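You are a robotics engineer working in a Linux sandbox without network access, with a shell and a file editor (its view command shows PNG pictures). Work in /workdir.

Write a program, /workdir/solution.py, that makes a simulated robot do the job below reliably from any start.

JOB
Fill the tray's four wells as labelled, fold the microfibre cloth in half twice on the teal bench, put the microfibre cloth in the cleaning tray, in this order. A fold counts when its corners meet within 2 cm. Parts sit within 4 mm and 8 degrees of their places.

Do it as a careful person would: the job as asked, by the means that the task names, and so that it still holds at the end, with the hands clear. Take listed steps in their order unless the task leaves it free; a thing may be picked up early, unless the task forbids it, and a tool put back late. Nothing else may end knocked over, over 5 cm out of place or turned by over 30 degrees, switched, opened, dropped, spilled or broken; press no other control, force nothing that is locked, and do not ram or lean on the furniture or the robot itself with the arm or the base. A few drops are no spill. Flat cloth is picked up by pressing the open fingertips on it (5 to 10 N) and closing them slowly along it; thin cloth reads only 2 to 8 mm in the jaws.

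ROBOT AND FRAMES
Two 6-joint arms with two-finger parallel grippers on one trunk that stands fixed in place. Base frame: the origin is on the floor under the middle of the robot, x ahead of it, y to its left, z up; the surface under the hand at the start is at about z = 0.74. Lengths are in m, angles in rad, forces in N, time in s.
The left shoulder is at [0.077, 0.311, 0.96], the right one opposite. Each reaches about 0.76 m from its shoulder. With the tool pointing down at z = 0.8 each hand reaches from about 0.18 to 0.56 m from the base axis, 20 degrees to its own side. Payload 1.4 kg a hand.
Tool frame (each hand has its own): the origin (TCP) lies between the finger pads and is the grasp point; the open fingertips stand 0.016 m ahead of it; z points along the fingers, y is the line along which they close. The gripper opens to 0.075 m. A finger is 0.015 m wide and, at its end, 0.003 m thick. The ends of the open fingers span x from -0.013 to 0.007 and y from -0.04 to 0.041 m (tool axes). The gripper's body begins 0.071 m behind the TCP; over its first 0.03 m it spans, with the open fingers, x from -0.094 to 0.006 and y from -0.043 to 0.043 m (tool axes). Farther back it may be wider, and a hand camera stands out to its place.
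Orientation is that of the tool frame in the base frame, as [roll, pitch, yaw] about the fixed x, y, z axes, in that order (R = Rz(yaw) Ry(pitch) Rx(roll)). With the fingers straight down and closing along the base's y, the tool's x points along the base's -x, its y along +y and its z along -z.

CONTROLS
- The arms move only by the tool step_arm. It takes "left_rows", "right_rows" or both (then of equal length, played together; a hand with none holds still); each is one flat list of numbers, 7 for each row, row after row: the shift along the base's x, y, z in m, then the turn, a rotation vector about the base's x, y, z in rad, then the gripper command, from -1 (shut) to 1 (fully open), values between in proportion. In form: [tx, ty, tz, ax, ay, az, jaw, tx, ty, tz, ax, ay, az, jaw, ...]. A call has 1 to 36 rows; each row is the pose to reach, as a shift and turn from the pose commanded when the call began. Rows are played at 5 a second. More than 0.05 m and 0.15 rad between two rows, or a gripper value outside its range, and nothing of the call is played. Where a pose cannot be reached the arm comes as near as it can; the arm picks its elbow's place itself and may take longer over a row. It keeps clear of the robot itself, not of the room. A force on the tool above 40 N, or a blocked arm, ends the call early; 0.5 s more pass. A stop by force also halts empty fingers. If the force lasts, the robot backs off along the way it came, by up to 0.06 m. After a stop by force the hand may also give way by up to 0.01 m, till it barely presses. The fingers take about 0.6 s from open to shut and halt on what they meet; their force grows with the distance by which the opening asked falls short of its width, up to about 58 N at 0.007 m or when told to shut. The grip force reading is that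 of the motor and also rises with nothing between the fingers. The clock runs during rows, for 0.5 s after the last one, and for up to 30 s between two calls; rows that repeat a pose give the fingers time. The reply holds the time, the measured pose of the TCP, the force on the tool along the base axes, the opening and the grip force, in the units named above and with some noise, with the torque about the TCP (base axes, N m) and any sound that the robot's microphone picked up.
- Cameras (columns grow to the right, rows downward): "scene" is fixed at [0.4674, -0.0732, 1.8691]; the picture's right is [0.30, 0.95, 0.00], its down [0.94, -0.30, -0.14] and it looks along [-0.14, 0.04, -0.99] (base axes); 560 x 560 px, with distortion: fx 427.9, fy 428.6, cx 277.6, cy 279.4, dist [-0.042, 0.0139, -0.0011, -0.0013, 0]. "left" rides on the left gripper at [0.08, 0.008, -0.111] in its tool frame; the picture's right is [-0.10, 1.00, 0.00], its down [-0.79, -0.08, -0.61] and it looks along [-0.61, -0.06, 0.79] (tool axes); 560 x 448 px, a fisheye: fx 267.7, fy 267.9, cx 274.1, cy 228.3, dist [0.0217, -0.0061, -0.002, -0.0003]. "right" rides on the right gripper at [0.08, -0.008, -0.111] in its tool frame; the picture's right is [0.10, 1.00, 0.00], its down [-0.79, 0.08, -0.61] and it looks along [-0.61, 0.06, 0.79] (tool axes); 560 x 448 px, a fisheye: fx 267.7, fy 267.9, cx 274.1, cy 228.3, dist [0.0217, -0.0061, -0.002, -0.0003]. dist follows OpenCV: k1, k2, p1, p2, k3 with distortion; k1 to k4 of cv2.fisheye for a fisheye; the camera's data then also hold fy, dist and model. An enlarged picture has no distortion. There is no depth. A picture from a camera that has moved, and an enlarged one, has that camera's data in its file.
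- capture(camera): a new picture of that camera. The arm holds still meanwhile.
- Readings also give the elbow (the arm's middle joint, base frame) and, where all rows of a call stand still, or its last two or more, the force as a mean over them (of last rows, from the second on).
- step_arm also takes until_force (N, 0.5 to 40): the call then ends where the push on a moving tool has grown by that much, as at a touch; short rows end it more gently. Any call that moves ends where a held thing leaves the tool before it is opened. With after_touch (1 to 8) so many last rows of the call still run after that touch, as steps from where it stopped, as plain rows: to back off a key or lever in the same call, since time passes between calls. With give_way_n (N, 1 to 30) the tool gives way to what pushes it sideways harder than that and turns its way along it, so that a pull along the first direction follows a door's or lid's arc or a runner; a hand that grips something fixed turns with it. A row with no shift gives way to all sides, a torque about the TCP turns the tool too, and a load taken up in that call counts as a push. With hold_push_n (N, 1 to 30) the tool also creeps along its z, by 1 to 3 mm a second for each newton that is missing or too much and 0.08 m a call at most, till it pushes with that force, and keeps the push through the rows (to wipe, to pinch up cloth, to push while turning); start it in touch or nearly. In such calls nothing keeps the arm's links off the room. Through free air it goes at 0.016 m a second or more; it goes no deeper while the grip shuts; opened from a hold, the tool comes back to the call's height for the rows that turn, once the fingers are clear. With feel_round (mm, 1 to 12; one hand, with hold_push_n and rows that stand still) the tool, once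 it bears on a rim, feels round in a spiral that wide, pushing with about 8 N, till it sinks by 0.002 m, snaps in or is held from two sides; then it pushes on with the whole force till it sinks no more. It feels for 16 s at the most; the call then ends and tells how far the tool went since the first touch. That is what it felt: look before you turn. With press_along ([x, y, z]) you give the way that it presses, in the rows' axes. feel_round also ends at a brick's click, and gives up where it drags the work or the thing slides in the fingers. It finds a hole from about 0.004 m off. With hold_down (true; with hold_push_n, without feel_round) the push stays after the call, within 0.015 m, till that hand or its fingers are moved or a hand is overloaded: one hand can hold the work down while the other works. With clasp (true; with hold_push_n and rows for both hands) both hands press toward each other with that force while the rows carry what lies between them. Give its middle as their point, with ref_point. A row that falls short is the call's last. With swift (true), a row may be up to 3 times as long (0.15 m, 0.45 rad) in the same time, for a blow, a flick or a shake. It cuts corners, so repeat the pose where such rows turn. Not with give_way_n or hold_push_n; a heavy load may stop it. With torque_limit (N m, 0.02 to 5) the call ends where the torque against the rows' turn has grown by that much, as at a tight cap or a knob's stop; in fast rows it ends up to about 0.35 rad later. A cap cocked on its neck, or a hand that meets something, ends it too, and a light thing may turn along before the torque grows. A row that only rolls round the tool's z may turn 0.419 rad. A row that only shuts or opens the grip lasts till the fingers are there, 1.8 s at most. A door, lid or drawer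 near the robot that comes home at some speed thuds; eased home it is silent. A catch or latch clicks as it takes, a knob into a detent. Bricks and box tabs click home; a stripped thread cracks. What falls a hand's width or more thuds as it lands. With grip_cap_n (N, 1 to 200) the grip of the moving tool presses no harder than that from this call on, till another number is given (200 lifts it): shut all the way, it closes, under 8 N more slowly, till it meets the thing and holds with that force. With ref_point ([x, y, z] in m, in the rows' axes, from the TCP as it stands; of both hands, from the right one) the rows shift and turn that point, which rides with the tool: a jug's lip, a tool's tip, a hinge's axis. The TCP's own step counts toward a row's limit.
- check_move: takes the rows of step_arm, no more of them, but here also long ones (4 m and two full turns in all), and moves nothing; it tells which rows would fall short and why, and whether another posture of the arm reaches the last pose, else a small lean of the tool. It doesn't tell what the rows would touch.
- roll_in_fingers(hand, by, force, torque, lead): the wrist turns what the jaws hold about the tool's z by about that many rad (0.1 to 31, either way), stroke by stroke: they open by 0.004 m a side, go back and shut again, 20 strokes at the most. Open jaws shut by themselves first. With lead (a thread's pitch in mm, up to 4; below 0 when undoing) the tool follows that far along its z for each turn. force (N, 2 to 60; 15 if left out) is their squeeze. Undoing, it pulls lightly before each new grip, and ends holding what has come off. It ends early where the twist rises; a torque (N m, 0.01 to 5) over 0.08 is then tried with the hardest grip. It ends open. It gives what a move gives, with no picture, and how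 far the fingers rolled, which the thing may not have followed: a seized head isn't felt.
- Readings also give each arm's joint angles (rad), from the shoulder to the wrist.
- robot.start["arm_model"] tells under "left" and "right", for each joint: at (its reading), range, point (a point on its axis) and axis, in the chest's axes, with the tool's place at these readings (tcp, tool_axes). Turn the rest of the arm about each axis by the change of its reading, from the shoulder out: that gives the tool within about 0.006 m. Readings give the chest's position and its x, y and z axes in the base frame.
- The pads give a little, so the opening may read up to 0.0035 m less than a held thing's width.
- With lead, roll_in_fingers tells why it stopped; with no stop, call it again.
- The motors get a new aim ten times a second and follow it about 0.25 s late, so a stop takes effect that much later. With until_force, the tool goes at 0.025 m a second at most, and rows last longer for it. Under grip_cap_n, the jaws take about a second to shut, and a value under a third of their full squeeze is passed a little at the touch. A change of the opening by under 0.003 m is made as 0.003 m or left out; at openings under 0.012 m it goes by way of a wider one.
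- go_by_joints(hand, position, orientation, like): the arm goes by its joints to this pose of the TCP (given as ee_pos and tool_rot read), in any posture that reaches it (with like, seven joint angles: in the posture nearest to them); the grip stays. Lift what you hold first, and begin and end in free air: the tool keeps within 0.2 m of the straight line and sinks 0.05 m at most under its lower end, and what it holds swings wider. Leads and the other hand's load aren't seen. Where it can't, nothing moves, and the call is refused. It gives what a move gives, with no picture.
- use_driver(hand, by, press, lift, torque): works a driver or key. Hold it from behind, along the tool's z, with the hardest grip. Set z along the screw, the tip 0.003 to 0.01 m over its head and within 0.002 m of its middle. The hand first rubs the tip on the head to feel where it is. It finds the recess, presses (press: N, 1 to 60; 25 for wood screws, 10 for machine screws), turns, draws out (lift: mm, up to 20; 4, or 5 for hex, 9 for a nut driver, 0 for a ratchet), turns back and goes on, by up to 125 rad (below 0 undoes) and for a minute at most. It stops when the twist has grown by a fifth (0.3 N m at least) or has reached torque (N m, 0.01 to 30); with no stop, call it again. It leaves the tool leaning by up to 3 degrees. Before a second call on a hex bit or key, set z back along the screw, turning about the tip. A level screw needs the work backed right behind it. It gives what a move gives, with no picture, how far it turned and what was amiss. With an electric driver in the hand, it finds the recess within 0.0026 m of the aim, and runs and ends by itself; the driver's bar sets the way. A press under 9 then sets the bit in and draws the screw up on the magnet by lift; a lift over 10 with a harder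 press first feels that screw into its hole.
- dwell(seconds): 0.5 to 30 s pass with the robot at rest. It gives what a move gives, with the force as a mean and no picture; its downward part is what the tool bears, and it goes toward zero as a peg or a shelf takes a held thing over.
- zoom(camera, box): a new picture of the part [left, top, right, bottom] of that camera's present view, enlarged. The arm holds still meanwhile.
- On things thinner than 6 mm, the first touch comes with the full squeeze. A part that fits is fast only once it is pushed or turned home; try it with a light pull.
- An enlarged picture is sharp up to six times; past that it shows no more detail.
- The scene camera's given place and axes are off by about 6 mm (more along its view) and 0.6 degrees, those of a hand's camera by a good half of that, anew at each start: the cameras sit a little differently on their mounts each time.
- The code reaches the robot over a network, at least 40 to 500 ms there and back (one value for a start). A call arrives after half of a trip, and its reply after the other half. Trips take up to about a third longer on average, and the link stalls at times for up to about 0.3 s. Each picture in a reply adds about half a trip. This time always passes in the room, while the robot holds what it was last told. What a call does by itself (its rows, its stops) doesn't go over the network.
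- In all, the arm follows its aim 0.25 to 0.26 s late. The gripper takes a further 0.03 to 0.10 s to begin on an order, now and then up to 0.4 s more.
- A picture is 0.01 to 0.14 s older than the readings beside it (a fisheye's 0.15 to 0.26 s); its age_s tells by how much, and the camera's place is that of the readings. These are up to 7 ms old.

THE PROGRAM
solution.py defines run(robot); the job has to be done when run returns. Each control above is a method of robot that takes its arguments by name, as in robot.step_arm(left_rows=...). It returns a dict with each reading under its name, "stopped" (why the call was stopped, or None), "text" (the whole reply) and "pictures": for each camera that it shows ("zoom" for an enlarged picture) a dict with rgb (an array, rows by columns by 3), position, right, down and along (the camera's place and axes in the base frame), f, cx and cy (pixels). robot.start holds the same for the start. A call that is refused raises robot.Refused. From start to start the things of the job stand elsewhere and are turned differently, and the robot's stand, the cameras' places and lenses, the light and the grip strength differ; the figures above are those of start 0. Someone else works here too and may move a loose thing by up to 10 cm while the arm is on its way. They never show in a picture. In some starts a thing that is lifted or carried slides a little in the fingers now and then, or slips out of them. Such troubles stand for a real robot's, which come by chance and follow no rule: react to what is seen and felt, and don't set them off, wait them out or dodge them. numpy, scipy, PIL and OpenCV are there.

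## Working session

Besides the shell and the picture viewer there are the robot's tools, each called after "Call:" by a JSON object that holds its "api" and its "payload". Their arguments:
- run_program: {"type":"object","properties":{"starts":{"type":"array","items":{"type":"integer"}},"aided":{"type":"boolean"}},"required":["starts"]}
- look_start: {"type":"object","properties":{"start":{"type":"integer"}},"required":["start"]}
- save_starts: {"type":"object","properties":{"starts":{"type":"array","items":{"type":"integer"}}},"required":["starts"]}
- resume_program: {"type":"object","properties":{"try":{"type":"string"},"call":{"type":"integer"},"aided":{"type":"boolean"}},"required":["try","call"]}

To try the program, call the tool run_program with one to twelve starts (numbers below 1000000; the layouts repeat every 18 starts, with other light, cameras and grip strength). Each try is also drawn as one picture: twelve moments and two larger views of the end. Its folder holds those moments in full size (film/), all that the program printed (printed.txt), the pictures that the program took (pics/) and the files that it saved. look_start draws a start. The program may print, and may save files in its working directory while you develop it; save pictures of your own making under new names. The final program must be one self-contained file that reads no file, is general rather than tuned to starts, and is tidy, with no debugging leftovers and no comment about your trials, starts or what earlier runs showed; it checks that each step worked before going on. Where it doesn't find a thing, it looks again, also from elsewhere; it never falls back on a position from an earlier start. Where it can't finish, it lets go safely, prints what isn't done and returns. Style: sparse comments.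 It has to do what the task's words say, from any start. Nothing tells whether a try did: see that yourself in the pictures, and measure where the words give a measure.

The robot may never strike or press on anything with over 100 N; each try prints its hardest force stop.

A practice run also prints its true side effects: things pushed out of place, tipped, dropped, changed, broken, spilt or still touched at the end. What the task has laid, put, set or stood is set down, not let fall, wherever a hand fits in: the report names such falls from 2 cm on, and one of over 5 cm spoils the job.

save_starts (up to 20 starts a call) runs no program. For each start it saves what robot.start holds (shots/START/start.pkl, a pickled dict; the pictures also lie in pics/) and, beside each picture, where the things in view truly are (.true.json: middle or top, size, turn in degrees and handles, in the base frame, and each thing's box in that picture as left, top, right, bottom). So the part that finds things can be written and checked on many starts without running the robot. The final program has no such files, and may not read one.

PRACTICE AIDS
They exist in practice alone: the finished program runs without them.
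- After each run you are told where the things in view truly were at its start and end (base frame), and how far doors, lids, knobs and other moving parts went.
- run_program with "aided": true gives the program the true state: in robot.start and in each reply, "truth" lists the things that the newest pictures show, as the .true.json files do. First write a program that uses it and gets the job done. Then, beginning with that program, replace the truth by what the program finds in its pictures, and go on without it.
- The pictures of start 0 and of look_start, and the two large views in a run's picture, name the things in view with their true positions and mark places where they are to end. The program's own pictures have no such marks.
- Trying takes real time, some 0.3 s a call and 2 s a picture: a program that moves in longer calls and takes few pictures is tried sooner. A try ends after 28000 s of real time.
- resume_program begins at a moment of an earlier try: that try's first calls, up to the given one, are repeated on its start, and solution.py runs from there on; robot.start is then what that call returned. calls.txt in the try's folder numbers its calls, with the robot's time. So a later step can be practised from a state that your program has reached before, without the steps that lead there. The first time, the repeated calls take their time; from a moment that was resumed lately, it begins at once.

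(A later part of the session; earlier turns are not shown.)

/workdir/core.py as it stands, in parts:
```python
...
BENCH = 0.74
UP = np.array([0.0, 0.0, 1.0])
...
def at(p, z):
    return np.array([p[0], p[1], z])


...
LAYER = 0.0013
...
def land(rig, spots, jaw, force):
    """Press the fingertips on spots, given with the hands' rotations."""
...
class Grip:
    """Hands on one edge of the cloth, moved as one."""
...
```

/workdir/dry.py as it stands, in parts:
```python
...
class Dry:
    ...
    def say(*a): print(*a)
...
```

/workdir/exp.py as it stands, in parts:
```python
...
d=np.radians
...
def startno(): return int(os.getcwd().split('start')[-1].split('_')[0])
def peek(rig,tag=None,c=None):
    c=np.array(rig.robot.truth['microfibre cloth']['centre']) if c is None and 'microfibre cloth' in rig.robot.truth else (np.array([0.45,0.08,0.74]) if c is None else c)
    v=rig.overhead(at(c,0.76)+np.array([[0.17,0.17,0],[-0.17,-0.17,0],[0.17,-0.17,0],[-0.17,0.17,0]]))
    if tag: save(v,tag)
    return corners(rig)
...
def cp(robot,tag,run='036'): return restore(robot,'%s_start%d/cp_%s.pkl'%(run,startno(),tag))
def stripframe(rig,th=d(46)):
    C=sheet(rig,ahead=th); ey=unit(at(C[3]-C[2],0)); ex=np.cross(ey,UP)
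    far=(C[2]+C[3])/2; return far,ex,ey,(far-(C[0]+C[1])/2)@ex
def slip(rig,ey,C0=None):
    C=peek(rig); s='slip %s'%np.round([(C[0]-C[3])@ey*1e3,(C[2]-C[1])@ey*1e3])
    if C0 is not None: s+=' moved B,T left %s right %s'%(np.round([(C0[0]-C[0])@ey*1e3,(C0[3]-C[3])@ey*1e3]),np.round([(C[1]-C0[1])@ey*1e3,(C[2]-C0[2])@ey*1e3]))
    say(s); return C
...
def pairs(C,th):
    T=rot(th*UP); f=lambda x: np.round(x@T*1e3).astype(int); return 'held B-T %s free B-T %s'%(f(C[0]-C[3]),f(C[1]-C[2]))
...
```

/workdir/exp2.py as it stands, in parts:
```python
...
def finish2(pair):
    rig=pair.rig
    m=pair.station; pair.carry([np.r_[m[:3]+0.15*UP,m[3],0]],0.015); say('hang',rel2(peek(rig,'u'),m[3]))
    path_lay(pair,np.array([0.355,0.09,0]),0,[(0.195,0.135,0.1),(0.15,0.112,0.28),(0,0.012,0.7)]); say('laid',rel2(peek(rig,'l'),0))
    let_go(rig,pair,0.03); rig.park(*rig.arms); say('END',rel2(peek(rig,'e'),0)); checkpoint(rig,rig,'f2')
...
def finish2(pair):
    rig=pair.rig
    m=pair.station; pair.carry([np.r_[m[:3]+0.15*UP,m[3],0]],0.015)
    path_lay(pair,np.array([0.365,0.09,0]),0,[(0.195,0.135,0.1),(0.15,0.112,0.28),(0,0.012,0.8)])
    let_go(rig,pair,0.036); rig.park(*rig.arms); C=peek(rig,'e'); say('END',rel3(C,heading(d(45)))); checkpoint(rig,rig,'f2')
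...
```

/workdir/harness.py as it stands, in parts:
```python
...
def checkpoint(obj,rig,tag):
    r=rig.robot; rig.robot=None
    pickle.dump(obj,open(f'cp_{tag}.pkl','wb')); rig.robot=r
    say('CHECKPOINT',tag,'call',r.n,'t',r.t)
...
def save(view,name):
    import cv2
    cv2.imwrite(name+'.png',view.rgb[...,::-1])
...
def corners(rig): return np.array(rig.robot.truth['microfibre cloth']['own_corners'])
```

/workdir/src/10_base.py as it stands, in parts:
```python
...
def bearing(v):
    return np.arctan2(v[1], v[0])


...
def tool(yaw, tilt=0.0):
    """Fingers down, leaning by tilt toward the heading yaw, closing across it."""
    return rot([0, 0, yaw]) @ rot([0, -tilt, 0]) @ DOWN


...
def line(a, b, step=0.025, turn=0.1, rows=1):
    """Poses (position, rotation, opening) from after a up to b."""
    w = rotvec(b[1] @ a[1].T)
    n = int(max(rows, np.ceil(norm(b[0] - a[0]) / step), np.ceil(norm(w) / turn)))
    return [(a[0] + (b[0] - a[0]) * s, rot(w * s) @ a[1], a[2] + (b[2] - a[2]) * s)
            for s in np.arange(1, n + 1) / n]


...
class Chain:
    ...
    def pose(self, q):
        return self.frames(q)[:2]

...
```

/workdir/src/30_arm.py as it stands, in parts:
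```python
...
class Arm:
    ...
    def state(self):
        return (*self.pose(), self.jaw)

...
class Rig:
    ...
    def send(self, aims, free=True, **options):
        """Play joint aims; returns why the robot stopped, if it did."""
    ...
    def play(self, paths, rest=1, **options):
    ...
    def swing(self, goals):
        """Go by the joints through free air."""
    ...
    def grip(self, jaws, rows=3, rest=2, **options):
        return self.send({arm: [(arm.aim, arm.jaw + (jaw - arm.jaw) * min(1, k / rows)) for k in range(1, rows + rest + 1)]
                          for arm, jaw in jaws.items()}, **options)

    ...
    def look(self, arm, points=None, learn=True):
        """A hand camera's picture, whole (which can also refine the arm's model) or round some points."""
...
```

```bash
cd /workdir && cat exp2.py; cat solution.py; grep -n "^def " exp.py
```

```text
from exp import *
def packet(rig,toward,c=None,tag=None):
    if c is None: c=outline(rig.overhead()).mean(0)
    v=rig.overhead(c+np.array([[0.13,0.13,0],[-0.13,-0.13,0],[0.13,-0.13,0],[-0.13,0.13,0]]))
    if tag: save(v,tag)
    P=outline(v,BENCH+0.004)
    turn=np.radians(cv2.minAreaRect(P[:,:2].astype(np.float32)*1000)[2])+np.pi/4
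    turn=toward+wrap(4*(turn-toward))/4; u=heading(turn); w=left_of(turn)
    far=(P@u).max(); band=P[P@u>far-0.022]; lat=((band@w).min()+(band@w).max())/2
    return at(far*u+lat*w,BENCH),u,np.ptp(band@w)
def take(rig,a,K,u,D,w=0.074,force=5,tilt=0,tag='k'):
    R=tool(bearing(u),d(tilt)); spot=at(K-D*u,BENCH)
    rig.swing({a:(at(spot,0.83),R,w)})
    aims=land(rig,{a:(spot,R)},w,force); Z=lambda t: save(rig.look(a,at(spot,0.75)+np.array([0.05*R[:,1],-0.05*R[:,1]]),learn=False),tag+t)
    C=corners(rig); tp=a.pose()[0]+toe(a.pose()[1]); say('  depth',np.round((C-tp)@u*1e3),'lat',np.round((C-tp)@np.cross(UP,u)*1e3)); Z('0')
    gather2(rig,aims,{a:0}); rig.grip({a:0},1,2,free=False); Z('1'); say('pinched',rel3(peek(rig),u),'open %.1f'%(a.opening*1e3))
def relay(rig,a,K,yaw,tilt=25,floor=BENCH,tag='r',keys=((-0.225,0.215),(-0.165,0.18),(0,0.006))):
    p,R=a.pose(); y0=yaw_tilt(R)[0]; u0=heading(y0); u=heading(yaw); K=at(K,floor)
    S=lambda s,h,t=tilt: (*(K+s*u+h*UP),yaw,d(t))
    rig.play({a:keys_path(a,[(*(p-0.04*u0+0.08*UP),y0,d(15)),(*at(p-0.12*u0,BENCH+0.245),y0,d(25)),S(keys[0][0],0.255)],0.02)},rest=3); say('hang',rel3(peek(rig,tag+'u'),u))
    rig.play({a:keys_path(a,[S(*k) for k in keys])}); say('laid',rel3(peek(rig,tag+'l'),u))
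    rig.grip({a:0.04},5,1); P=a.pose()[0]; rig.move(a,P+0.07*UP); rig.park(a); C=peek(rig,tag+'e'); say('END',rel3(C,u),'K off',np.round((C.mean(0)-K)@rot(yaw*UP)*1e3)[:2])
def square(rig,D,K2=(0.36,-0.02)):
    K,u,wd=packet(rig,d(45),tag='b'); say('D',D,'before',rel3(corners(rig),u),'width %.0f'%(wd*1e3))
    take(rig,rig.left,K,u,D); relay(rig,rig.left,K2,d(-45)); checkpoint(rig,rig,'s1')
def pat(rig,a,K,u,depths,force=4,tilt=20,across=False,w=0.0):
    R=tool(bearing(u),d(tilt))
    rig.swing({a:(at(K-depths[0]*u,0.83),R,w)})
    for D in depths:
        spot=at(K-D*u,BENCH+4*LAYER)
        rig.move(a,spot-toe(R)+0.035*UP,R,w); rig.settle({a:(spot-toe(R)+0.03*UP,R)},0.0015,1)
        bear_down(rig,{a:(spot-toe(R),R)},force,3); say('  pressed',D,rel3(peek(rig),u))
        rig.move(a,spot-toe(R)+0.04*UP,R,step=0.01); say('  after',rel3(peek(rig),u)); save(rig.look(a,at(K,0.75)+np.array([0.05*R[:,1],-0.05*R[:,1]]),learn=False),'p%d'%(D*1e3))
def pat_test(rig):
    K,u,wd=packet(rig,d(-45),tag='b'); say('before',rel3(corners(rig),u))
    pat(rig,rig.left,K,u,[0.03,0.018,0.008])
    rig.robot.dwell(seconds=10); rig.park(rig.left); say('END',rel3(peek(rig,'e'),u))
def scoop_pair(rig,w=0.05,gap=0.007,share=0.5,force=7,th=d(46),inset=0.02,wr=0.06,lean=0.0):
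    L,Rr=rig.arms; far,ex,ey,width=stripframe(rig,th); ah=bearing(ex)-np.pi/2; say('PARAM',w,share,force,'strip',pairs(corners(rig),ah),'width %.0f'%(width*1e3))
    R=rot(np.cross(ex,UP)*(-2*LAYER/w))@tool(ah,d(10)); spot=at(far+(gap-w/2)*ex,BENCH+LAYER)
    rig.swing({L:(at(spot,0.82),R,w)}); aim=land(rig,{L:(spot,R)},w,force)[L]; P=L.pose()[0]
    Z=lambda t: save(rig.look(L,at(spot,0.75)+np.array([0.05*R[:,1],-0.05*R[:,1]]),learn=False),'z'+t)
    Z('0'); dq=L.joints(P-ex*share*w/2,R,L.q)-L.joints(P,R,L.q)
    for _ in range(4):
        if not rig.send({L:[(aim+(dq+np.sign(dq)*FRICTION*(share>0))*(1-j/w),j) for j in list(np.linspace(L.opening,0,int(L.opening/0.005)+2))+[0,0]]},free=False): break
    Z('1'); st(L,'shut'); say('scooped',pairs(peek(rig,'g0'),ah))
    rig.move(L,L.pose()[0]+0.006*UP)
    C=corners(rig); near=outline(rig.overhead(far+np.array([[0.2,0.2,0],[-0.2,-0.2,0]]))); edge=np.percentile((near-far)@ex,3)
    G={Rr:(at(far+(edge+inset)*ex,BENCH+2*LAYER),tool(bearing(ex),d(46)))}
    rig.swing({Rr:(at(G[Rr][0],0.83)-0.04*ex,G[Rr][1],wr)})
    aims=land(rig,G,wr,8); gather2(rig,aims,{Rr:0}); rig.grip({Rr:0},1,2,free=False); st(Rr,'shut'); say('both',pairs(peek(rig,'g'),ah),'sep %.0f'%(norm(L.pose()[0]-Rr.pose()[0])*1e3))
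    pair=Grip(rig,[L,Rr],ah); checkpoint(pair,rig,'g2'); return pair
def finish2(pair):
    rig=pair.rig
    m=pair.station; pair.carry([np.r_[m[:3]+0.15*UP,m[3],0]],0.015); say('hang',rel2(peek(rig,'u'),m[3]))
    path_lay(pair,np.array([0.355,0.09,0]),0,[(0.195,0.135,0.1),(0.15,0.112,0.28),(0,0.012,0.7)]); say('laid',rel2(peek(rig,'l'),0))
    let_go(rig,pair,0.03); rig.park(*rig.arms); say('END',rel2(peek(rig,'e'),0)); checkpoint(rig,rig,'f2')
def by_O(rig,D=0.022,O2=(0.33,-0.02)):
    O,u,wd=packet(rig,d(-135),tag='b'); a=rig.right; say('before',rel3(corners(rig),-u))
    R=tool(bearing(-u)); spot=at(O-D*u,BENCH); rig.swing({a:(at(spot,0.83),R,0.074)})
    aims=land(rig,{a:(spot,R)},0.074,5); gather2(rig,aims,{a:0}); rig.grip({a:0},1,2,free=False); st(a,'shut'); say('pinched',rel3(peek(rig,'k'),-u))
    p=a.pose()[0]; y=bearing(-u); O2=at(O2,BENCH); S=lambda s,h,t: (*(O2-s*u+h*UP),y,d(t))
    rig.play({a:keys_path(a,[(*(p-0.03*u+0.08*UP),y,d(15)),S(0.15,0.245,38)],0.02)},rest=3); say('hang',rel3(peek(rig,'u'),-u))
    rig.play({a:keys_path(a,[S(0.2,0.215,38),S(0.16,0.175,30),S(0,0.006,0)])}); say('laid',rel3(peek(rig,'l'),-u))
    rig.grip({a:0.04},5,1); rig.move(a,a.pose()[0]+0.07*UP); rig.park(a); say('END',rel3(peek(rig,'e'),-u))
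def staged_take(rig,a,D,stages,w=0.074,force=5,tilt=0,toward=45):
    K,u,wd=packet(rig,d(toward),tag='b'); say('D',D,'before',rel3(corners(rig),u))
    R=tool(bearing(u),d(tilt)); spot=at(K-D*u,BENCH)
    rig.swing({a:(at(spot,0.83),R,w)})
    aim=land(rig,{a:(spot,R)},w,force)[a]; Z=lambda t: save(rig.look(a,at(spot,0.75)+np.array([0.03*R[:,1],-0.03*R[:,1]]),learn=False),'k'+t)
    C=corners(rig); tp=a.pose()[0]+toe(a.pose()[1]); say('  depth',np.round((C-tp)@u*1e3),'lat',np.round((C-tp)@np.cross(UP,u)*1e3))
    for o in stages:
        for _ in range(3):
            if not rig.send({a:[(aim,j) for j in np.linspace(min(a.jaw,a.opening),o/1e3,int(abs(a.opening-o/1e3)/0.005)+2)]+[(aim,o/1e3)]*3},free=False): break
        Z(str(o)); say('  at',o,'open %.1f g %.1f'%(a.opening*1e3,a.grip),rel3(peek(rig),u))
    return K,u
def away(pair,end=(0.47,0.09),roll=-0.3):
    rig=pair.rig; m=pair.station; pair.carry([np.r_[m[:3]+0.15*UP,m[3],0]],0.015)
    path_lay(pair,np.r_[end,0],0,[(-0.195,0.135,0.0),(-0.15,0.112,-0.1),(0,0.012,roll)]); say('laid',rel2(peek(rig,'l'),0),'roll',pair.station[4])
    rig.grip({a:0.036 for a in rig.arms},5,1); rig.play({a:route([a.state(),(a.pose()[0]+[0.012,0,0.02],a.pose()[1],0.036),(a.pose()[0]+[0.0,0,0.08],a.pose()[1],0.036)],step=0.012) for a in rig.arms})
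    rig.park(*rig.arms); say('END',rel2(peek(rig,'e'),0)); checkpoint(rig,rig,'f2')
def take_in(rig,a,K,u,D,w=0.074,force=5,tilt=0,tag='k'):
    R=tool(bearing(-u),d(tilt)); spot=at(K-D*u,BENCH)
    rig.swing({a:(at(spot,0.83),R,w)})
    aims=land(rig,{a:(spot,R)},w,force); Z=lambda t: save(rig.look(a,at(spot,0.75)+np.array([0.045*R[:,1],-0.045*R[:,1]]),learn=False),tag+t)
    C=corners(rig); tp=a.pose()[0]+toe(a.pose()[1]); say('  depth',np.round((C-tp)@u*1e3),'lat',np.round((C-tp)@np.cross(UP,u)*1e3)); Z('0')
    gather2(rig,aims,{a:0}); rig.grip({a:0},1,2,free=False); Z('1'); say('pinched',rel3(peek(rig),u),'open %.1f'%(a.opening*1e3))
def relay_in(rig,a,K,yaw,tilts=(30,20,0),floor=BENCH,tag='r',keys=((-0.225,0.215),(-0.165,0.18),(0,0.006))):
    p,R=a.pose(); y0=yaw_tilt(R)[0]; u0=-heading(y0); u=-heading(yaw); K=at(K,floor)
    S=lambda s,h,t: (*(K+s*u+h*UP),yaw,d(t))
    rig.play({a:keys_path(a,[(*(p-0.03*u0+0.06*UP),y0,d(8))],0.02)}); eye(rig,a,tag+'i',0.02)
    rig.play({a:keys_path(a,[(*at(p-0.12*u0,BENCH+0.245),y0,d(25)),S(keys[0][0],0.255,tilts[0])],0.02)},rest=3); say('hang',rel3(peek(rig,tag+'u'),u))
    rig.play({a:keys_path(a,[S(*k,t) for k,t in zip(keys,tilts)])}); say('laid',rel3(peek(rig,tag+'l'),u))
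    rig.grip({a:0.04},5,1); P=a.pose()[0]; rig.move(a,P+0.05*UP); eye(rig,a,tag+'t',0.05); rig.park(a); C=peek(rig,tag+'e'); say('END',rel3(C,u),'K off',np.round((C.mean(0)-K)@rot(bearing(u)*UP)*1e3)[:2])
def square_in(rig,D,K2=(0.30,-0.02)):
    K,u,wd=packet(rig,d(135),tag='b'); say('D',D,'before',rel3(corners(rig),u),'width %.0f'%(wd*1e3))
    take_in(rig,rig.left,K,u,D); relay_in(rig,rig.left,K2,d(45)); checkpoint(rig,rig,'s1')
def firm(rig,forces=(22,9),rows=1,insets=(0.014,0.022),tilts=(8,44),w=0.074,th=d(46)):
    L,Rr=rig.arms; far,ex,ey,width=stripframe(rig,th); ah=bearing(ex)-np.pi/2; say('PARAM',forces,rows,insets,w,'strip',pairs(corners(rig),ah))
    spots=[at(far-insets[0]*ex,BENCH+2*LAYER),at(far-(width-insets[1])*ex,BENCH+2*LAYER)]
    G={a:(p,tool(ah-a.side*np.pi/2,d(t))) for a,p,t in zip(rig.arms,spots,tilts)}
    rig.swing({a:(at(g[0],0.83)-0.03*(a.side<0)*ex,g[1],w) for a,g in G.items()})
    aims=land(rig,G,w,8); aims={a:aims[a]+a.strain(-(f-8)*UP) for a,f in zip(rig.arms,forces)}
    rig.send({a:[(q,w)]*3 for a,q in aims.items()},free=False); C0=peek(rig)
    off=lambda: [np.round((a.pose()[0]+toe(a.pose()[1])-G[a][0])@ey*1e3,1) for a in G]
    o0=off(); Z=lambda t: save(rig.look(L,at(far,0.745)+np.array([0.05*ey,-0.05*ey]),learn=False),'z'+t); Z('0')
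    for _ in range(3):
        if not rig.send({a:[(q,j) for j in np.linspace(a.opening,0,rows+1)[1:]]+[(q,0)]*3 for a,q in aims.items()},free=False): break
    say('off',*o0,'->',*off(),'open',*[np.round(a.opening*1e3,1) for a in G]); slip(rig,ey,C0); Z('1')
    pair=Grip(rig,list(G),ah); checkpoint(pair,rig,'g2'); return pair
def finish2(pair):
    rig=pair.rig
    m=pair.station; pair.carry([np.r_[m[:3]+0.15*UP,m[3],0]],0.015)
    path_lay(pair,np.array([0.365,0.09,0]),0,[(0.195,0.135,0.1),(0.15,0.112,0.28),(0,0.012,0.8)])
    let_go(rig,pair,0.036); rig.park(*rig.arms); C=peek(rig,'e'); say('END',rel3(C,heading(d(45)))); checkpoint(rig,rig,'f2')
def flip_test(rig,tilt=-36,inset=0.012,s=0.095,force=8,flip=True,w=0.074,th=d(46)):
    L=rig.left; far,ex,ey,width=stripframe(rig,th); ah=bearing(ex)-np.pi/2; say('PARAM',tilt,inset,force,'strip',pairs(corners(rig),ah))
    R=tool(bearing(ex),d(tilt)) if flip else tool(bearing(-ex),d(tilt))
    while L.joints(at(far-inset*ex+s*ey,BENCH+0.035)-toe(R),R) is None and s<0.12: s+=0.005
    spot=at(far-inset*ex+s*ey,BENCH+2*LAYER); say('s',s)
    rig.swing({L:(at(spot,0.83)-0.05*ex,R,w)})
    aims=land(rig,{L:(spot,R)},w,force); C0=peek(rig)
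    Z=lambda t: save(rig.look(L,spot+np.array([0.05*ey,-0.05*ey]),learn=False),'z'+t); Z('0')
    gather2(rig,aims,{L:0}); rig.grip({L:0},1,2,free=False); say('open',L.opening); slip(rig,ey,C0); Z('1')
    rig.move(L,L.pose()[0]+0.05*UP-0.03*ex,step=0.012); slip(rig,ey,C0); say('up',corners(rig)[:,2]-BENCH); eye(rig,L,'z2',0.01)
def leaned(arm,path):
    def lean(pose,a):
        p,R,jaw=pose; T=rot(a*np.cross(unit(at(p-arm.shoulder,0)),UP)); tip=R@[0.002,0,0.013]
        return p+tip-T@tip,T@R,jaw
    def fits(pose): return arm.joints(pose[0]+0.004*unit(pose[0]-arm.shoulder),pose[1]) is not None and arm.joints(*pose[:2]) is not None
    need=np.array([next((a for k in range(20) for a in (0.05*k,-0.05*k) if fits(lean(pose,a))),0.0) for pose in path])
    fade=0.05*np.abs(np.arange(len(path))[:,None]-np.arange(len(path)))
    need=np.maximum(need-fade,0).max(1)+np.minimum(need+fade,0).min(1)
    say('   lean max %.2f min %.2f end %.2f'%(need.max(),need.min(),need[-1]))
    return [lean(pose,a) for pose,a in zip(path,need)]
def kpath(a,keys,step):
    p,R=a.pose(); y,t=yaw_tilt(R); rows=[np.r_[p+R@[0.002,0,0.013],y,t]]
    for k in keys:
        ch=np.array(k,float)-rows[-1]; n=int(max(norm(ch[:3])/step,np.abs(ch[3:]).max()/0.09))+1
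        rows+=list(rows[-1]+ch*np.arange(1,n+1)[:,None]/n)
    return [tipto(a,r[:3],r[3],r[4]) for r in rows[1:]]
def shift_in(rig,a,K,yaw,floor=BENCH,tilts=(25,20,0),tag='r',keys=((0.225,0.215),(0.165,0.18),(0,0.006)),over=0.0):
    p,R=a.pose(); y0=yaw_tilt(R)[0]; h0=heading(y0); h=heading(yaw); K=at(K,floor)
    S=lambda s,z,t: (*(K+s*h+z*UP),yaw,d(t))
    up=kpath(a,[(*(p+0.03*h0+0.06*UP),y0,0),(*at(p+0.13*h0,BENCH+0.245+over),y0,0),S(keys[0][0],0.25+over,tilts[0])],0.02)
    rig.play({a:leaned(a,up)},rest=3); say('hang',rel3(peek(rig,tag+'u'),-h))
    rig.play({a:leaned(a,kpath(a,[S(*k,t) for k,t in zip(keys,tilts)],0.012))}); say('laid',rel3(peek(rig,tag+'l'),-h))
    rig.grip({a:0.04},5,1); P=a.pose()[0]; rig.move(a,P+0.05*UP); eye(rig,a,tag+'t',0.05); rig.park(a); C=peek(rig,tag+'e'); say('END',rel3(C,-h),'K off',np.round((C.mean(0)-K)@rot(bearing(-h)*UP)*1e3)[:2])
def straddle(rig,a,toward,D,tag):
    K,u,wd=packet(rig,d(toward),tag=tag+'b'); say('D',D,'dir %.0f'%np.degrees(bearing(u)),'before',rel3(corners(rig),u),'width %.0f'%(wd*1e3))
    yaw=bearing(-u); spot=at(K-D*u,BENCH)
    for k in range(8):
        R=tool(yaw+a.side*0.04*k)
        if all(a.joints(spot+z*UP,R) is not None and abs(a.joints(spot+z*UP,R)[5])<2.0 for z in (0.015,0.08)): break
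    rig.swing({a:(at(spot,0.82),R,0.074)})
    aims=land(rig,{a:(spot,R)},0.074,5); Z=lambda t: save(rig.look(a,at(spot,0.75)+np.array([0.045*R[:,1],-0.045*R[:,1]]),learn=False),tag+t)
    C=corners(rig); tp=a.pose()[0]+toe(a.pose()[1]); say('  k',k,'depth',np.round((C-tp)@u*1e3),'lat',np.round((C-tp)@np.cross(UP,u)*1e3)); Z('0')
    gather2(rig,aims,{a:0}); rig.grip({a:0},1,2,free=False); Z('1'); say('pinched',rel3(peek(rig),u),'open %.1f'%(a.opening*1e3))
def two_step(rig,D1=0.018,D2=0.016):
    straddle(rig,rig.left,45,D1,'k'); shift_in(rig,rig.left,(0.33,-0.01),d(45)); checkpoint(rig,rig,'s1')
    rig.overhead(); B=np.array(rig.robot.truth['tray']['top'])
    straddle(rig,rig.right,-135,D2,'m'); shift_in(rig,rig.right,B[:2]-0.065,d(45),0.744,tag='t',over=0.03); checkpoint(rig,rig,'s2')
def lay2(pair,end=(0.40,0.06),th=d(40),roll=0.8):
    rig=pair.rig; m=pair.station; pair.carry([np.r_[m[:3]+0.15*UP,m[3],0]],0.015)
    path_lay(pair,np.r_[end,0],th,[(0.195,0.135,0.1),(0.15,0.112,0.28),(0,0.012,roll)])
    let_go(rig,pair,0.036); rig.park(*rig.arms); C=peek(rig,'e'); say('END',rel3(C,heading(th+d(45)))); checkpoint(rig,rig,'f2')
def spat_pose(tip,yaw,rho,w):
    R=rot(yaw*UP)@rot([0,-rho,0])@tool(-np.pi/2); s=-np.sign(R[2,1])
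    return tip-R@[0.002,s*(w/2+0.003),0.016],R,w
def fold_edge(rig,th):
    c=outline(rig.overhead()).mean(0); v=rig.overhead(c+np.array([[0.13,0.13,0],[-0.13,-0.13,0],[0.13,-0.13,0],[-0.13,0.13,0]]))
    P=outline(v,BENCH+0.004); turn=np.radians(cv2.minAreaRect(P[:,:2].astype(np.float32)*1000)[2]); turn=th+wrap(4*(turn-th))/4
    u,s=heading(turn),left_of(turn); mid=((P@s).min()+(P@s).max())/2; band=P[np.abs(P@s-mid)<0.02]
    return at(mid*s+(band@u).min()*u,BENCH),turn,np.ptp(band@u)
def spatula(rig,th=d(40),rho=d(60),w=0.04,depth=0.035,force=3,hold=False):
    a=rig.right; F,yaw,length=fold_edge(rig,th); u=heading(yaw); say('edge',F,'yaw %.0f len %.0f'%(np.degrees(yaw),length*1e3)); C0=corners(rig)
    S=lambda s,h,w=w: spat_pose(F+s*u+h*UP,yaw,rho,w)
    if hold:
        L=rig.left; spot=at(F+0.075*u,BENCH+4*LAYER); R=tool(yaw-np.pi/2,d(25)); rig.swing({L:(at(spot,0.84),R,0.0)}); land(rig,{L:(spot,R)},0.0,5)
    rig.swing({a:S(-0.025,0.07)}); rig.play({a:line(a.state(),S(-0.018,0.006),0.012)}); rig.settle({a:S(-0.018,0.005)},0.0015,2)
    Z=lambda t: save(rig.look(a,F+0.02*u+np.array([0.045*u,-0.045*u]),learn=False),'s'+t)
    bear_down(rig,{a:S(-0.018,0)[:2]},force); Z('0'); push=a.strain(-force*UP)
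    p,R=a.pose(); path=a.aims([(p+s*u,R,w) for s in np.linspace(0,depth+0.018,12)[1:]])
    rig.send({a:[(q+push,j) for q,j in path+path[-1:]*2]},free=False); Z('1'); C=peek(rig,'s1o'); say('slid',np.round((C-C0)@u*1e3),rel3(C,heading(yaw+d(45))))
    P=a.pose()[0]; rig.play({a:line(a.state(),(P+0.002*UP,R,0.0),rows=8)},rest=3); Z('2'); say('open %.1f'%(a.opening*1e3),rel3(peek(rig),heading(yaw+d(45))))
    if hold: rig.move(L,L.pose()[0]+0.05*UP); rig.park(L)
    g=Grip(rig,[a],yaw); checkpoint(g,rig,'sp'); return g,rho
def to_tray(g,rho):
    rig=g.rig; a=rig.right; rig.overhead(); B=np.array(rig.robot.truth['tray']['top']); m=g.station; u=heading(m[3])
    g.carry([np.r_[m[:3]+0.03*u+0.07*UP,m[3],-0.2],np.r_[m[:3]+0.05*u+0.17*UP,m[3],-0.3]],0.015); say('hang',rel3(peek(rig,'tu'),heading(m[3]+d(45)))); eye(rig,a,'th',0.07,0.1)
    end=at(B+[0,-0.05,0],0.744); S=lambda s,h,r: np.r_[end+[0,s,h],d(90),r-rho]
    g.carry([S(0.19,0.18,0.3)]); g.carry([S(0.17,0.145,0.3),S(0.12,0.1,0.45),S(0,0.012,0.85)],0.012); say('laid',rel3(peek(rig,'tl'),heading(d(135))))
    let_go(rig,g,0.02); rig.park(a); C=peek(rig,'te'); say('TRAY',rel3(C,heading(d(135))),C.mean(0)-B)
def stroke(rig,a,R,start,shift,force=3,pace=0.004):
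    land(rig,{a:(start,R)},0.0,force); P=a.pose()[0]; push=a.strain(-force*UP); n=int(norm(shift)/pace)+2
    path=a.aims([(P+shift*s,R,0.0) for s in np.arange(1,n+1)/n]); rig.send({a:[(q+push,j) for q,j in path+path[-1:]*2]},free=False)
    say('  start off',np.round((P+toe(R)-start)*1e3),'moved',np.round((a.pose()[0]-P)*1e3),'of',np.round(shift*1e3))
def tipdrag(rig,over=0.003,rounds=2):
    a=rig.left; K,u,wd=packet(rig,d(45),tag='b'); v=np.cross(UP,u); al=unit(u-v); ac=unit(u+v); say('before',rel3(corners(rig),u))
    R=tool(bearing(-ac),d(5)); rig.swing({a:(at(K,0.82),R,0.0)})
    for k in range(rounds):
        C=corners(rig); i=np.argmax(C@al); others=np.delete(C,i,0); nxt=np.sort(C@al)[-3 if np.sort(C@al)[-1]-np.sort(C@al)[-2]<0.006 else -2]
        prot=C[i]@al-nxt; say('corner',i,'protrudes %.0f'%(prot*1e3))
        if prot<0.006: break
        start=at(C[i]-0.012*ac-0.001*al,BENCH+LAYER); eye(rig,a,'a%d'%k,0.06,0.04)
        stroke(rig,a,R,start,(prot-0.004+over)*(ac-al)); say('  pushed',rel3(peek(rig),u)); eye(rig,a,'p%d'%k,0.015,0.04)
        rig.move(a,a.pose()[0]+0.04*UP,step=0.01); say('  lifted',rel3(peek(rig),u))
    eye(rig,a,'z',0.05,0.04); rig.park(a); say('END',rel3(peek(rig,'e'),u))
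def light(rig,force=14,gap=0.0,cap=3,insets=(0.016,0.022),tilts=(8,44),w=0.074,th=d(46)):
    L,Rr=rig.arms; far,ex,ey,width=stripframe(rig,th); ah=bearing(ex)-np.pi/2; say('PARAM',force,gap,cap,'strip',pairs(corners(rig),ah))
    spots=[at(far-insets[0]*ex,BENCH+2*LAYER),at(far-(width-insets[1])*ex,BENCH+2*LAYER)]
    G={a:(p,tool(ah-a.side*np.pi/2,d(t))) for a,p,t in zip(rig.arms,spots,tilts)}
    rig.swing({a:(at(g[0],0.83)-0.03*(a.side<0)*ex,g[1],w) for a,g in G.items()})
    aims=land(rig,G,w,8); aims[L]=aims[L]+L.strain(-(force-8)*UP)
    rig.send({a:[(q,w)]*3 for a,q in aims.items()},free=False); C0=peek(rig)
    Z=lambda t: save(rig.look(L,at(far,0.755)+np.array([0.035*ey,-0.035*ey]),learn=False),'z'+t)
    rig.send({a:[(q,0.02)]*4 for a,q in aims.items()},free=False); slip(rig,ey,C0); Z('0')
    rig.send({Rr:[(aims[Rr],0)]*4},free=False)
    rig.send({L:[(aims[L],gap)]*8},free=False,**(dict(grip_cap_n=cap) if cap else {}))
    say('open',*[np.round(a.opening*1e3,1) for a in G],'grip',L.grip); slip(rig,ey,C0); Z('1')
    pair=Grip(rig,list(G),ah); checkpoint(pair,rig,'g2')
    m=pair.station; pair.carry([np.r_[m[:3]+0.05*UP,m[3],0]],0.015); slip(rig,ey,C0); say('open',L.opening); eye(rig,L,'z2',0.0,0.035)
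    pair.carry([np.r_[m[:3]+0.15*UP,m[3],0]],0.015)
    path_lay(pair,np.array([0.365,0.09,0]),0,[(0.195,0.135,0.1),(0.15,0.112,0.28),(0,0.012,0.8)])
    let_go(rig,pair,0.036); rig.park(*rig.arms); C=peek(rig,'e'); say('END',rel3(C,heading(d(45)))); checkpoint(rig,rig,'f2')
import sys; sys.path.insert(0,'/workdir')
from exp2 import *
@guarded
def run(robot):
    light(cp(robot,"f1"),**{136:dict(cap=2),173:dict(cap=0,gap=0.008),172:dict(cap=0,gap=0.0065)}[startno()])
4:def zoom_tips(rig,a,tag,r=0.05):
6:def low(R): return TIP*-R[2,2]+0.005*abs(R[2,0])
7:def pinch(rig,goals,w,force=7,rows=10,top=0.742,tag='p'):
21:def gaps(C): return np.round(norm(C[:,None]-C[None])*1e3).astype(int)[np.triu_indices(4,1)]
22:def report(rig,tag,pts=None):
27:def drag(rig,goals,w,force=7,top=0.743,step=0.008):
41:def sweep(rig,a,edge,inward,yaw,w=0.04,gap=0.006,force=6,thick=0.003,share=1.0,tilt=0.0,rows=10,tag='s',extra=0.0):
57:def low(R): return max(0.0155*-R[2,2]-x*R[2,0] for x in (-0.004,0.007))
58:def scoop(rig,goals,w=0.042,gap=0.005,force=6,thick=0.0013,share=0.0,rows=8,tag='s',stages=1,extra=0.0,pics=True):
84:def sheet(rig,c=None,ahead=0):
88:def press(rig,a,p,R,force=5,w=0.0,top=0.743,hold=5):
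92:def variant():
94:def side_view(rig,a,c,tag):
98:def guarded(f):
103:def pinch2(rig,goals,w,force=7,rows=10,top=0.7413,tag='p',pics=True):
120:def mism(C,ey): return np.round([(C[0]-C[1])@ey*1e3,(C[3]-C[2])@ey*1e3,(C[0]-C[1])@np.cross(ey,UP)*1e3,(C[3]-C[2])@np.cross(ey,UP)*1e3])
121:def lay(rig,pair,end,ahead,hang,roll=0.9,run=0.17,tag=None,last=0.012):
130:def let_go(rig,pair,w=0.016):
136:def frame(C):
138:def natural(a,p,tilts=(0.1,0.2,0.3,0.45,0.6,0.75)):
142:def predrag(rig,C,goal,yaw=0.0,force=5):
161:def halves(rig,tag,ex):
166:def fold1(rig,C,w,force,inset=0.04,xf=0.37,tag='f',roll=0.8):
180:def fold2(rig,C,w,force,share,yend,tag='s'):
193:def pair_pinch(rig,spots,ahead,tilts,w,force,rows,tag):
204:def turn_lay(rig,pair,centre,th,tag,roll=0.8,hang=0.13):
210:def foldA(rig,C,inset,rows,centre,th):
216:def foldB(rig,th,centre,th2,insets=(0.018,0.022),tilts=(8,44),w=0.074):
221:def gather2(rig,aims,leads,pace=0.005):
228:def pair_pinch(rig,spots,ahead,tilts,w,forces,leads,tag):
241:def turn_lay(rig,pair,centre,th,tag,roll=0.75,hang=0.148,drag=0.025):
249:def foldA(rig,C,inset,leads,centre,th):
255:def foldB(rig,th,centre,th2,forces,leads,insets=(0.018,0.022),tilts=(8,44),w=0.074):
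261:def hp(a,m,ahead,roll,tilt,flip=1):
264:def go(rig,a,keys,step=0.015,flip=1,rest=1):
275:def watch(rig,a,target,tag,frm,z=0.87,pitch=1.1,dist=0.2):
279:def centre_pinch(rig,th,inset=0.02,tilt=44,w=0.074):
287:def rel(C,th): return np.round((C-C[0])@rot(th*UP)*1e3)[1:].tolist()
288:def startno(): return int(os.getcwd().split('start')[-1].split('_')[0])
289:def peek(rig,tag=None,c=None):
294:def rel2(C,th):
297:def pinchB(rig,th,forces=(9,9),leads=(0,0),insets=(0.018,0.022),tilts=(8,44),w=0.074):
303:def path_lay(pair,end,th,keys,step=0.012):
307:def turn_lay(rig,pair,centre,th,tag,roll=0.8,hang=0.13):
312:def first(robot):
316:def two_handed(rig,insets,tilts=(8,44)):
321:def one_handed(rig,share,tilt=25):
335:def hp(a,m,ahead,roll,tilt,flip=1):
338:def diamond(rig,inset=0.02,w=0.074,tilt=44,air=0,lays=1):
356:def cp(robot,tag,run='036'): return restore(robot,'%s_start%d/cp_%s.pkl'%(run,startno(),tag))
357:def stripframe(rig,th=d(46)):
360:def slip(rig,ey,C0=None):
364:def staged(rig,forces,insets=(0.022,0.022),tilts=(5,46),stages=(60,45,30,15,0),w=0.074):
378:def runno():
380:def one(rig,share=0.4,w=0.074,force=10,tilt=24,pace=0.005,shift=0.0,lane=0.33,yend=-0.02,th0=d(46)):
391:def eye(rig,a,tag,down=0.03,r=0.05):
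393:def first(robot,offset=0.0,site=(0.46,0.11),th=d(46)):
401:def margin_fold(rig,insets=(0.002,0.022),tilts=(8,44),forces=(8,9),w=(0.074,0.074),leads=(0,0),th=d(46)):
415:def edge_scoop(rig,a,e,u,depth=0.03,gap=0.012,force=6,tilt=20,thick=0.0055,flip=1,pace=0.004):
429:def transfer(rig,depth=0.03,height=0.06,basin=np.array([0.313,-0.215,0.744])):
438:def side_edge(rig,i,j):
442:def transfer(rig,side,depth=0.03,height=0.06,basin=np.array([0.313,-0.215,0.744])):
454:def rel3(C,u):
457:def straddle(rig,a,K,u,D=0.02,w=0.074,force=5,tilt=0,tag='k',flip=0):
464:def square_test(rig,a,tilt):
469:def tipto(a,p,yaw,tilt,roll=0):
471:def keys_path(a,keys,step=0.012):
473:def hang_test(rig,a):
479:def corner_pinch(rig,a,K,inward,D=0.018,w=0.06,force=5,tag='k'):
484:def pairs(C,th):
486:def zfold(rig,K_end=(0.33,0.08),th=d(46),D=0.018):
496:def zlay(pair,K_end):
```

```bash
cd /workdir && sed -n '1,3p;84,87p;98,102p;130,160p;221,240p;288,311p;356,363p;391,400p;454,456p;469,472p;484,485p' exp.py; cat dry.py | head -60
```

```text
import sys; sys.path.insert(0,'/workdir')
from core import *
from harness import *
def sheet(rig,c=None,ahead=0):
    if c is None: c=outline(rig.overhead()).mean(0)
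    v=rig.overhead(c+np.array([[0.2,0.2,0],[-0.2,-0.2,0],[0.2,-0.2,0],[-0.2,0.2,0]]))
    return quad(outline(v),ahead)
def guarded(f):
    def run(robot):
        try: f(robot)
        except Exception: say(traceback.format_exc()[-700:])
    return run
def let_go(rig,pair,w=0.016):
    arms=list(pair.seats)
    rig.play({a:line(a.state(),(a.pose()[0]+w/2*abs(a.pose()[1][2,1])*UP,a.pose()[1],w),rows=4) for a in arms},rest=2)
    back=-heading(pair.station[3])
    rig.play({a:route([a.state(),(a.pose()[0]-0.03*a.pose()[1][:,2]+0.02*back,a.pose()[1],w),(a.pose()[0]-0.03*a.pose()[1][:,2]+0.03*back+0.08*UP,a.pose()[1],w)],step=0.012) for a in arms})
d=np.radians
def frame(C):
    ey=unit(C[0]-C[1]+C[3]-C[2]); ey=unit(at(ey,0)); return C.mean(0),np.cross(ey,UP),ey
def natural(a,p,tilts=(0.1,0.2,0.3,0.45,0.6,0.75)):
    for t in tilts:
        R=tool(bearing(p-a.shoulder),t)
        if a.joints(p+0.07*UP+0.02*unit(at(p-a.shoulder,0)),R) is not None: return R
def predrag(rig,C,goal,yaw=0.0,force=5):
    c,ex,ey=frame(C); L,Rr=rig.arms
    turn=wrap(yaw-bearing(ex))
    T=lambda p,s: at(c+(at(goal,c[2])-c)*s+rot(turn*s*UP)@(p-c),p[2])
    depth=0.03
    while min(T(C[k]+depth*ex,s)[0] for k in (0,1) for s in (0,1))<0.29: depth+=0.01
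    spots={L:at(C[0]+depth*ex-0.03*ey,BENCH+LAYER),Rr:at(C[1]+depth*ex+0.03*ey,BENCH+LAYER)}
    G={a:(p,tool(0,0.12)) for a,p in spots.items()}
    rig.swing({a:(at(g[0],0.86),g[1],0.0) for a,g in G.items()})
    land(rig,G,0.0,force)
    n=int(max(norm(T(p,1)-p) for p in spots.values())/0.008)+2
    aims={}
    for a,p in spots.items():
        P,R=a.pose(); push=a.strain(-force*UP)
        path=a.aims([(P+T(p,s)-p,R,0.0) for s in np.arange(1,n+1)/n])
        aims[a]=[(q+push,j) for q,j in path+path[-1:]*2]
    rig.send(aims,free=False)
    for a in spots: st(a,'dragged')
    rig.rise(*rig.arms,height=0.86)
def gather2(rig,aims,leads,pace=0.005):
    for _ in range(5):
        w={a:a.opening for a in aims}
        n=int(max(w[a]+leads[a] for a in aims)/pace)+3
        stop=rig.send({a:[(aim,w[a])]+[(aim,float(np.clip(w[a]+leads[a]-k*pace,0,w[a]))) for k in range(1,n)] for a,aim in aims.items()},free=False)
        if not stop: return
        leads={a:0 for a in aims}
def pair_pinch(rig,spots,ahead,tilts,w,forces,leads,tag):
    G={a:(p,tool(ahead-a.side*np.pi/2,t)) for a,p,t in zip(rig.arms,spots,tilts)}
    apart={a:(at(g[0],0.84)+0.03*a.side*left_of(ahead),g[1],w) for a,g in G.items()}
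    rig.swing(apart)
    aims=land(rig,G,w,min(forces))
    aims={a:aims[a]+a.strain(-(f-min(forces))*UP) for a,f in zip(rig.arms,forces)}
    if forces[0]!=forces[1]: rig.send({a:[(q,w)]*3 for a,q in aims.items()},free=False)
    for a in G: st(a,'press'); say('   off',np.round((a.pose()[0]+toe(a.pose()[1])-G[a][0])@rot(ahead*UP)*1e3,1))
    report(rig,tag+'p')
    gather2(rig,aims,dict(zip(rig.arms,leads))); rig.grip({a:0 for a in G},1,2,free=False)
    for a in G: st(a,'shut'); save(rig.look(a,learn=False),tag+'g'+a.name[0])
    report(rig,tag+'g')
    return Grip(rig,list(G),ahead)
def startno(): return int(os.getcwd().split('start')[-1].split('_')[0])
def peek(rig,tag=None,c=None):
    c=np.array(rig.robot.truth['microfibre cloth']['centre']) if c is None and 'microfibre cloth' in rig.robot.truth else (np.array([0.45,0.08,0.74]) if c is None else c)
    v=rig.overhead(at(c,0.76)+np.array([[0.17,0.17,0],[-0.17,-0.17,0],[0.17,-0.17,0],[-0.17,0.17,0]]))
    if tag: save(v,tag)
    return corners(rig)
def rel2(C,th):
    D=np.round((C-C.mean(0))@rot(th*UP)*1e3).astype(int)
    return 'max %2d along %s across %s up %s'%(gaps(C).max(),D[:,0],D[:,1],np.round((C[:,2]-BENCH)*1e3).astype(int))
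def pinchB(rig,th,forces=(9,9),leads=(0,0),insets=(0.018,0.022),tilts=(8,44),w=0.074):
    C=sheet(rig,ahead=th); ey=unit(at(C[3]-C[2],0)); ex=np.cross(ey,UP)
    far=(C[2]+C[3])/2; width=(far-(C[0]+C[1])/2)@ex; say('width',width)
    pair=pair_pinch(rig,[at(far-insets[0]*ex,BENCH+2*LAYER),at(far-(width-insets[1])*ex,BENCH+2*LAYER)],bearing(ex)-np.pi/2,d(tilts),w,forces,leads,'s')
    C=corners(rig); say('slip',np.round([(C[0]-C[3])@ey*1e3,(C[2]-C[1])@ey*1e3]))
    return pair
def path_lay(pair,end,th,keys,step=0.012):
    u=heading(th); S=lambda s,h,r: np.r_[at(end,BENCH+h)+s*u,th,r]
    pair.carry([S(keys[0][0],0.155,0.1)])
    pair.carry([S(*k) for k in keys],step)
def turn_lay(rig,pair,centre,th,tag,roll=0.8,hang=0.13):
    m=pair.station; u=heading(th)
    pair.carry([np.r_[m[:3]+0.15*UP,m[3],0]],0.015)
    path_lay(pair,centre-0.058*u,th,[(0.16,0.135,0.1),(0.1,0.1,0.35),(0,0.012,0.8)])
    let_go(rig,pair,0.03); rig.park(*pair.seats); return peek(rig,tag+'e')
def cp(robot,tag,run='036'): return restore(robot,'%s_start%d/cp_%s.pkl'%(run,startno(),tag))
def stripframe(rig,th=d(46)):
    C=sheet(rig,ahead=th); ey=unit(at(C[3]-C[2],0)); ex=np.cross(ey,UP)
    far=(C[2]+C[3])/2; return far,ex,ey,(far-(C[0]+C[1])/2)@ex
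def slip(rig,ey,C0=None):
    C=peek(rig); s='slip %s'%np.round([(C[0]-C[3])@ey*1e3,(C[2]-C[1])@ey*1e3])
    if C0 is not None: s+=' moved B,T left %s right %s'%(np.round([(C0[0]-C[0])@ey*1e3,(C0[3]-C[3])@ey*1e3]),np.round([(C[1]-C0[1])@ey*1e3,(C[2]-C0[2])@ey*1e3]))
    say(s); return C
def eye(rig,a,tag,down=0.03,r=0.05):
    P,R=a.pose(); save(rig.look(a,P-down*UP+np.array([r*R[:,1],-r*R[:,1]])+0.02*R[:,0],learn=False),tag)
def first(robot,offset=0.0,site=(0.46,0.11),th=d(46)):
    rig=Rig(Spy(robot)); rig.calibrate(); rig.park(*rig.arms)
    C=sheet(rig); c,ex,ey=frame(C); inset=0.022
    pair=pair_pinch(rig,[at((C[0]+C[3])/2-inset*ey+offset/2*ex,BENCH+LAYER),at((C[1]+C[2])/2+inset*ey+offset/2*ex,BENCH+LAYER)],bearing(ex),d([8,8]),0.074,(8,8),(0,0.015),'f')
    checkpoint(pair,rig,'g1')
    C=turn_lay(rig,pair,np.r_[site,0],th,'f'); T=rot(th*UP)
    say('FOLD1 near-far L',np.round((C[0]-C[3])@T*1e3),'R',np.round((C[1]-C[2])@T*1e3)); checkpoint(rig,rig,'f1')
    return rig
def rel3(C,u):
    v=np.cross(UP,u); D=C-C.mean(0); f=lambda x: np.round(x*1e3).astype(int)
    return 'max %2d diag %s lat %s up %s'%(gaps(C).max(),f(D@u),f(D@v),f(C[:,2]-BENCH))
def tipto(a,p,yaw,tilt,roll=0):
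    R=tool(yaw,tilt)@rot([roll,0,0]); return p-R@[0.002,0,0.013],R,a.jaw
def keys_path(a,keys,step=0.012):
    P=[a.state()]+[tipto(a,np.array(k[:3],float),*k[3:]) for k in keys]; return route(P,step=step,turn=0.07)
def pairs(C,th):
    T=rot(th*UP); f=lambda x: np.round(x@T*1e3).astype(int); return 'held B-T %s free B-T %s'%(f(C[0]-C[3]),f(C[1]-C[2]))
import sys,os,pickle,glob,json,numpy as np,importlib
sys.path.insert(0,'/workdir')
import core
from core import *
from PIL import Image
def load_pic(f):
    j=json.load(open(f[:-4]+'.json')); j['rgb']=np.array(Image.open(f).convert('RGB')); return j
class Dry:
    class Refused(Exception): pass
    def __init__(s,rig,run,call):
        s.rig=rig; s.start={}; s.t=0; s.q={a.name:a.q.copy() for a in rig.arms}; s.c={a.name:a.aim.copy() for a in rig.arms}; s.j={a.name:a.jaw for a in rig.arms}
        s.pic=None; s.run=run
    def reply(s):
        r=dict(t=s.t,text='t: 0',stopped=None,pictures={},truth=s.truth)
        for a in s.rig.arms:
            p,R=a.chain.pose(s.q[a.name]); n=a.name
            r[n+'_ee_pos']=p; r[n+'_tool_rot']=Rotation.from_matrix(R).as_euler('xyz'); r[n+'_joint angles']=np.insert(s.q[n],2,0)
            r[n+'_opening']=max(s.j[n],0.004); r[n+'_grasp_force']=0; r[n+'_ft_force']=[0,0,0]
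        return r
    def step_arm(s,**k):
        for a in s.rig.arms:
            rows=k.get(a.name+'_rows')
            if rows is None: continue
            p0,R0=a.chain.pose(s.c[a.name])
            for row in np.reshape(rows,(-1,7)):
                q,miss=a.chain.solve(p0+row[:3],rot(row[3:6])@R0,s.c[a.name]); s.c[a.name]=q; s.j[a.name]=(row[6]+1)/2*OPEN
                s.q[a.name]=np.clip(s.q[a.name],q-a.droop-FRICTION,q-a.droop+FRICTION)
                P,Q=a.model(s.q[a.name],a.terms())[:2]
                if (P+toe(Q))[2]<BENCH: s.q[a.name]=a.joints(P+UP*(BENCH-(P+toe(Q))[2]),Q,s.q[a.name]) if a.joints(P+UP*(BENCH-(P+toe(Q))[2]),Q,s.q[a.name]) is not None else s.q[a.name]
        s.t+=len(rows if rows is not None else k.get('left_rows'))/35+0.5
        return s.reply()
    def capture(s,camera):
        r=s.reply(); r['pictures']={camera:s.pic}; return r
    def zoom(s,camera,box):
        r=s.reply(); r['pictures']={'zoom':s.pic}; return r
if __name__=='__main__':
    run,tag=sys.argv[1:3]
    os.makedirs('/workdir/tmp/dry_'+run.split('_')[1],exist_ok=True); os.chdir('/workdir/tmp/dry_'+run.split('_')[1])
    import harness,exp,exp2,solution
    def say(*a): print(*a)
    def restore(robot,path):
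        obj=pickle.load(open('/workdir/runs/%s/cp_%s.pkl'%(run,tag),'rb')); rig=getattr(obj,'rig',obj)
        dry=Dry(rig,run,0); dry.pic=load_pic(sorted(glob.glob('/workdir/runs/%s/pics/*zoom*.png'%run))[int(sys.argv[3])])
        dry.truth=[dict(name='microfibre cloth',centre=[0.45,0.1,0.74],own_corners=np.tile([0.33,0.08,0.741],(4,1)),top_z=0),dict(name='tray',top=[0.313,-0.215,0.744])]
        rig.robot=harness.Spy(dry); rig.robot.keep(dry.reply()); return obj
    for m in (harness,exp,exp2,solution): m.say=say; m.restore=restore; m.checkpoint=lambda *a:None
    solution.run(None)
```

```bash
cd /workdir && cat > exp3.py <<'EOF'
from exp2 import *
def arch(rig,gap=0.04,lift=0.008,force=8,insets=(0.012,0.02),tilts=(8,44),w=0.074,th=d(46),rows=3,fin=True):
    L,Rr=rig.arms; far,ex,ey,width=stripframe(rig,th); ah=bearing(ex)-np.pi/2; say('PARAM',gap,lift,force,'strip',pairs(corners(rig),ah))
    spots=[at(far-insets[0]*ex,BENCH+2*LAYER),at(far-(width-insets[1])*ex,BENCH+2*LAYER)]
    G={a:(p,tool(ah-a.side*np.pi/2,d(t))) for a,p,t in zip(rig.arms,spots,tilts)}
    rig.swing({a:(at(g[0],0.83)-0.03*(a.side<0)*ex,g[1],w) for a,g in G.items()})
    aims=land(rig,G,w,force); C0=peek(rig)
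    Z=lambda t: save(rig.look(L,at(far,0.755)+np.array([0.04*ey,-0.04*ey]),learn=False),'z'+t)
    rig.send({a:[(q,j) for j in np.linspace(w,gap,rows+1)[1:]]+[(q,gap)]*2 for a,q in aims.items()},free=False); slip(rig,ey,C0); Z('0')
    P={a:a.pose() for a in G}
    rig.play({a:line(a.state(),(P[a][0]+lift*UP,P[a][1],gap),rows=3) for a in G},rest=2); say('lifted',*[np.round((a.pose()[0]-P[a][0])*1e3,1) for a in G]); Z('1')
    for _ in range(3):
        if not rig.grip({a:0 for a in G},3,3,free=False): break
    say('open',*[np.round(a.opening*1e3,1) for a in G]); slip(rig,ey,C0); Z('2')
    pair=Grip(rig,list(G),ah); checkpoint(pair,rig,'g2')
    if fin: finish2(pair)
EOF
cat > solution.py <<'EOF'
import sys; sys.path.insert(0,'/workdir')
from exp3 import *
@guarded
def run(robot):
    arch(cp(robot,"f1"),**{136:dict(gap=0.04,lift=0.008),173:dict(gap=0.032,lift=0.008),172:dict(gap=0.046,lift=0.005)}[startno()])
EOF
python dry.py 036_start136 f1 -1 2>&1 | tail -5
```

```text
slip [0. 0.] moved B,T left [0. 0.] right [0. 0.]
slip [0. 0.] moved B,T left [0. 0.] right [0. 0.]
CHECKPOINT g2 call 15 t 16.9
END max  0 diag [0 0 0 0] lat [0 0 0 0] up [1 1 1 1]
```

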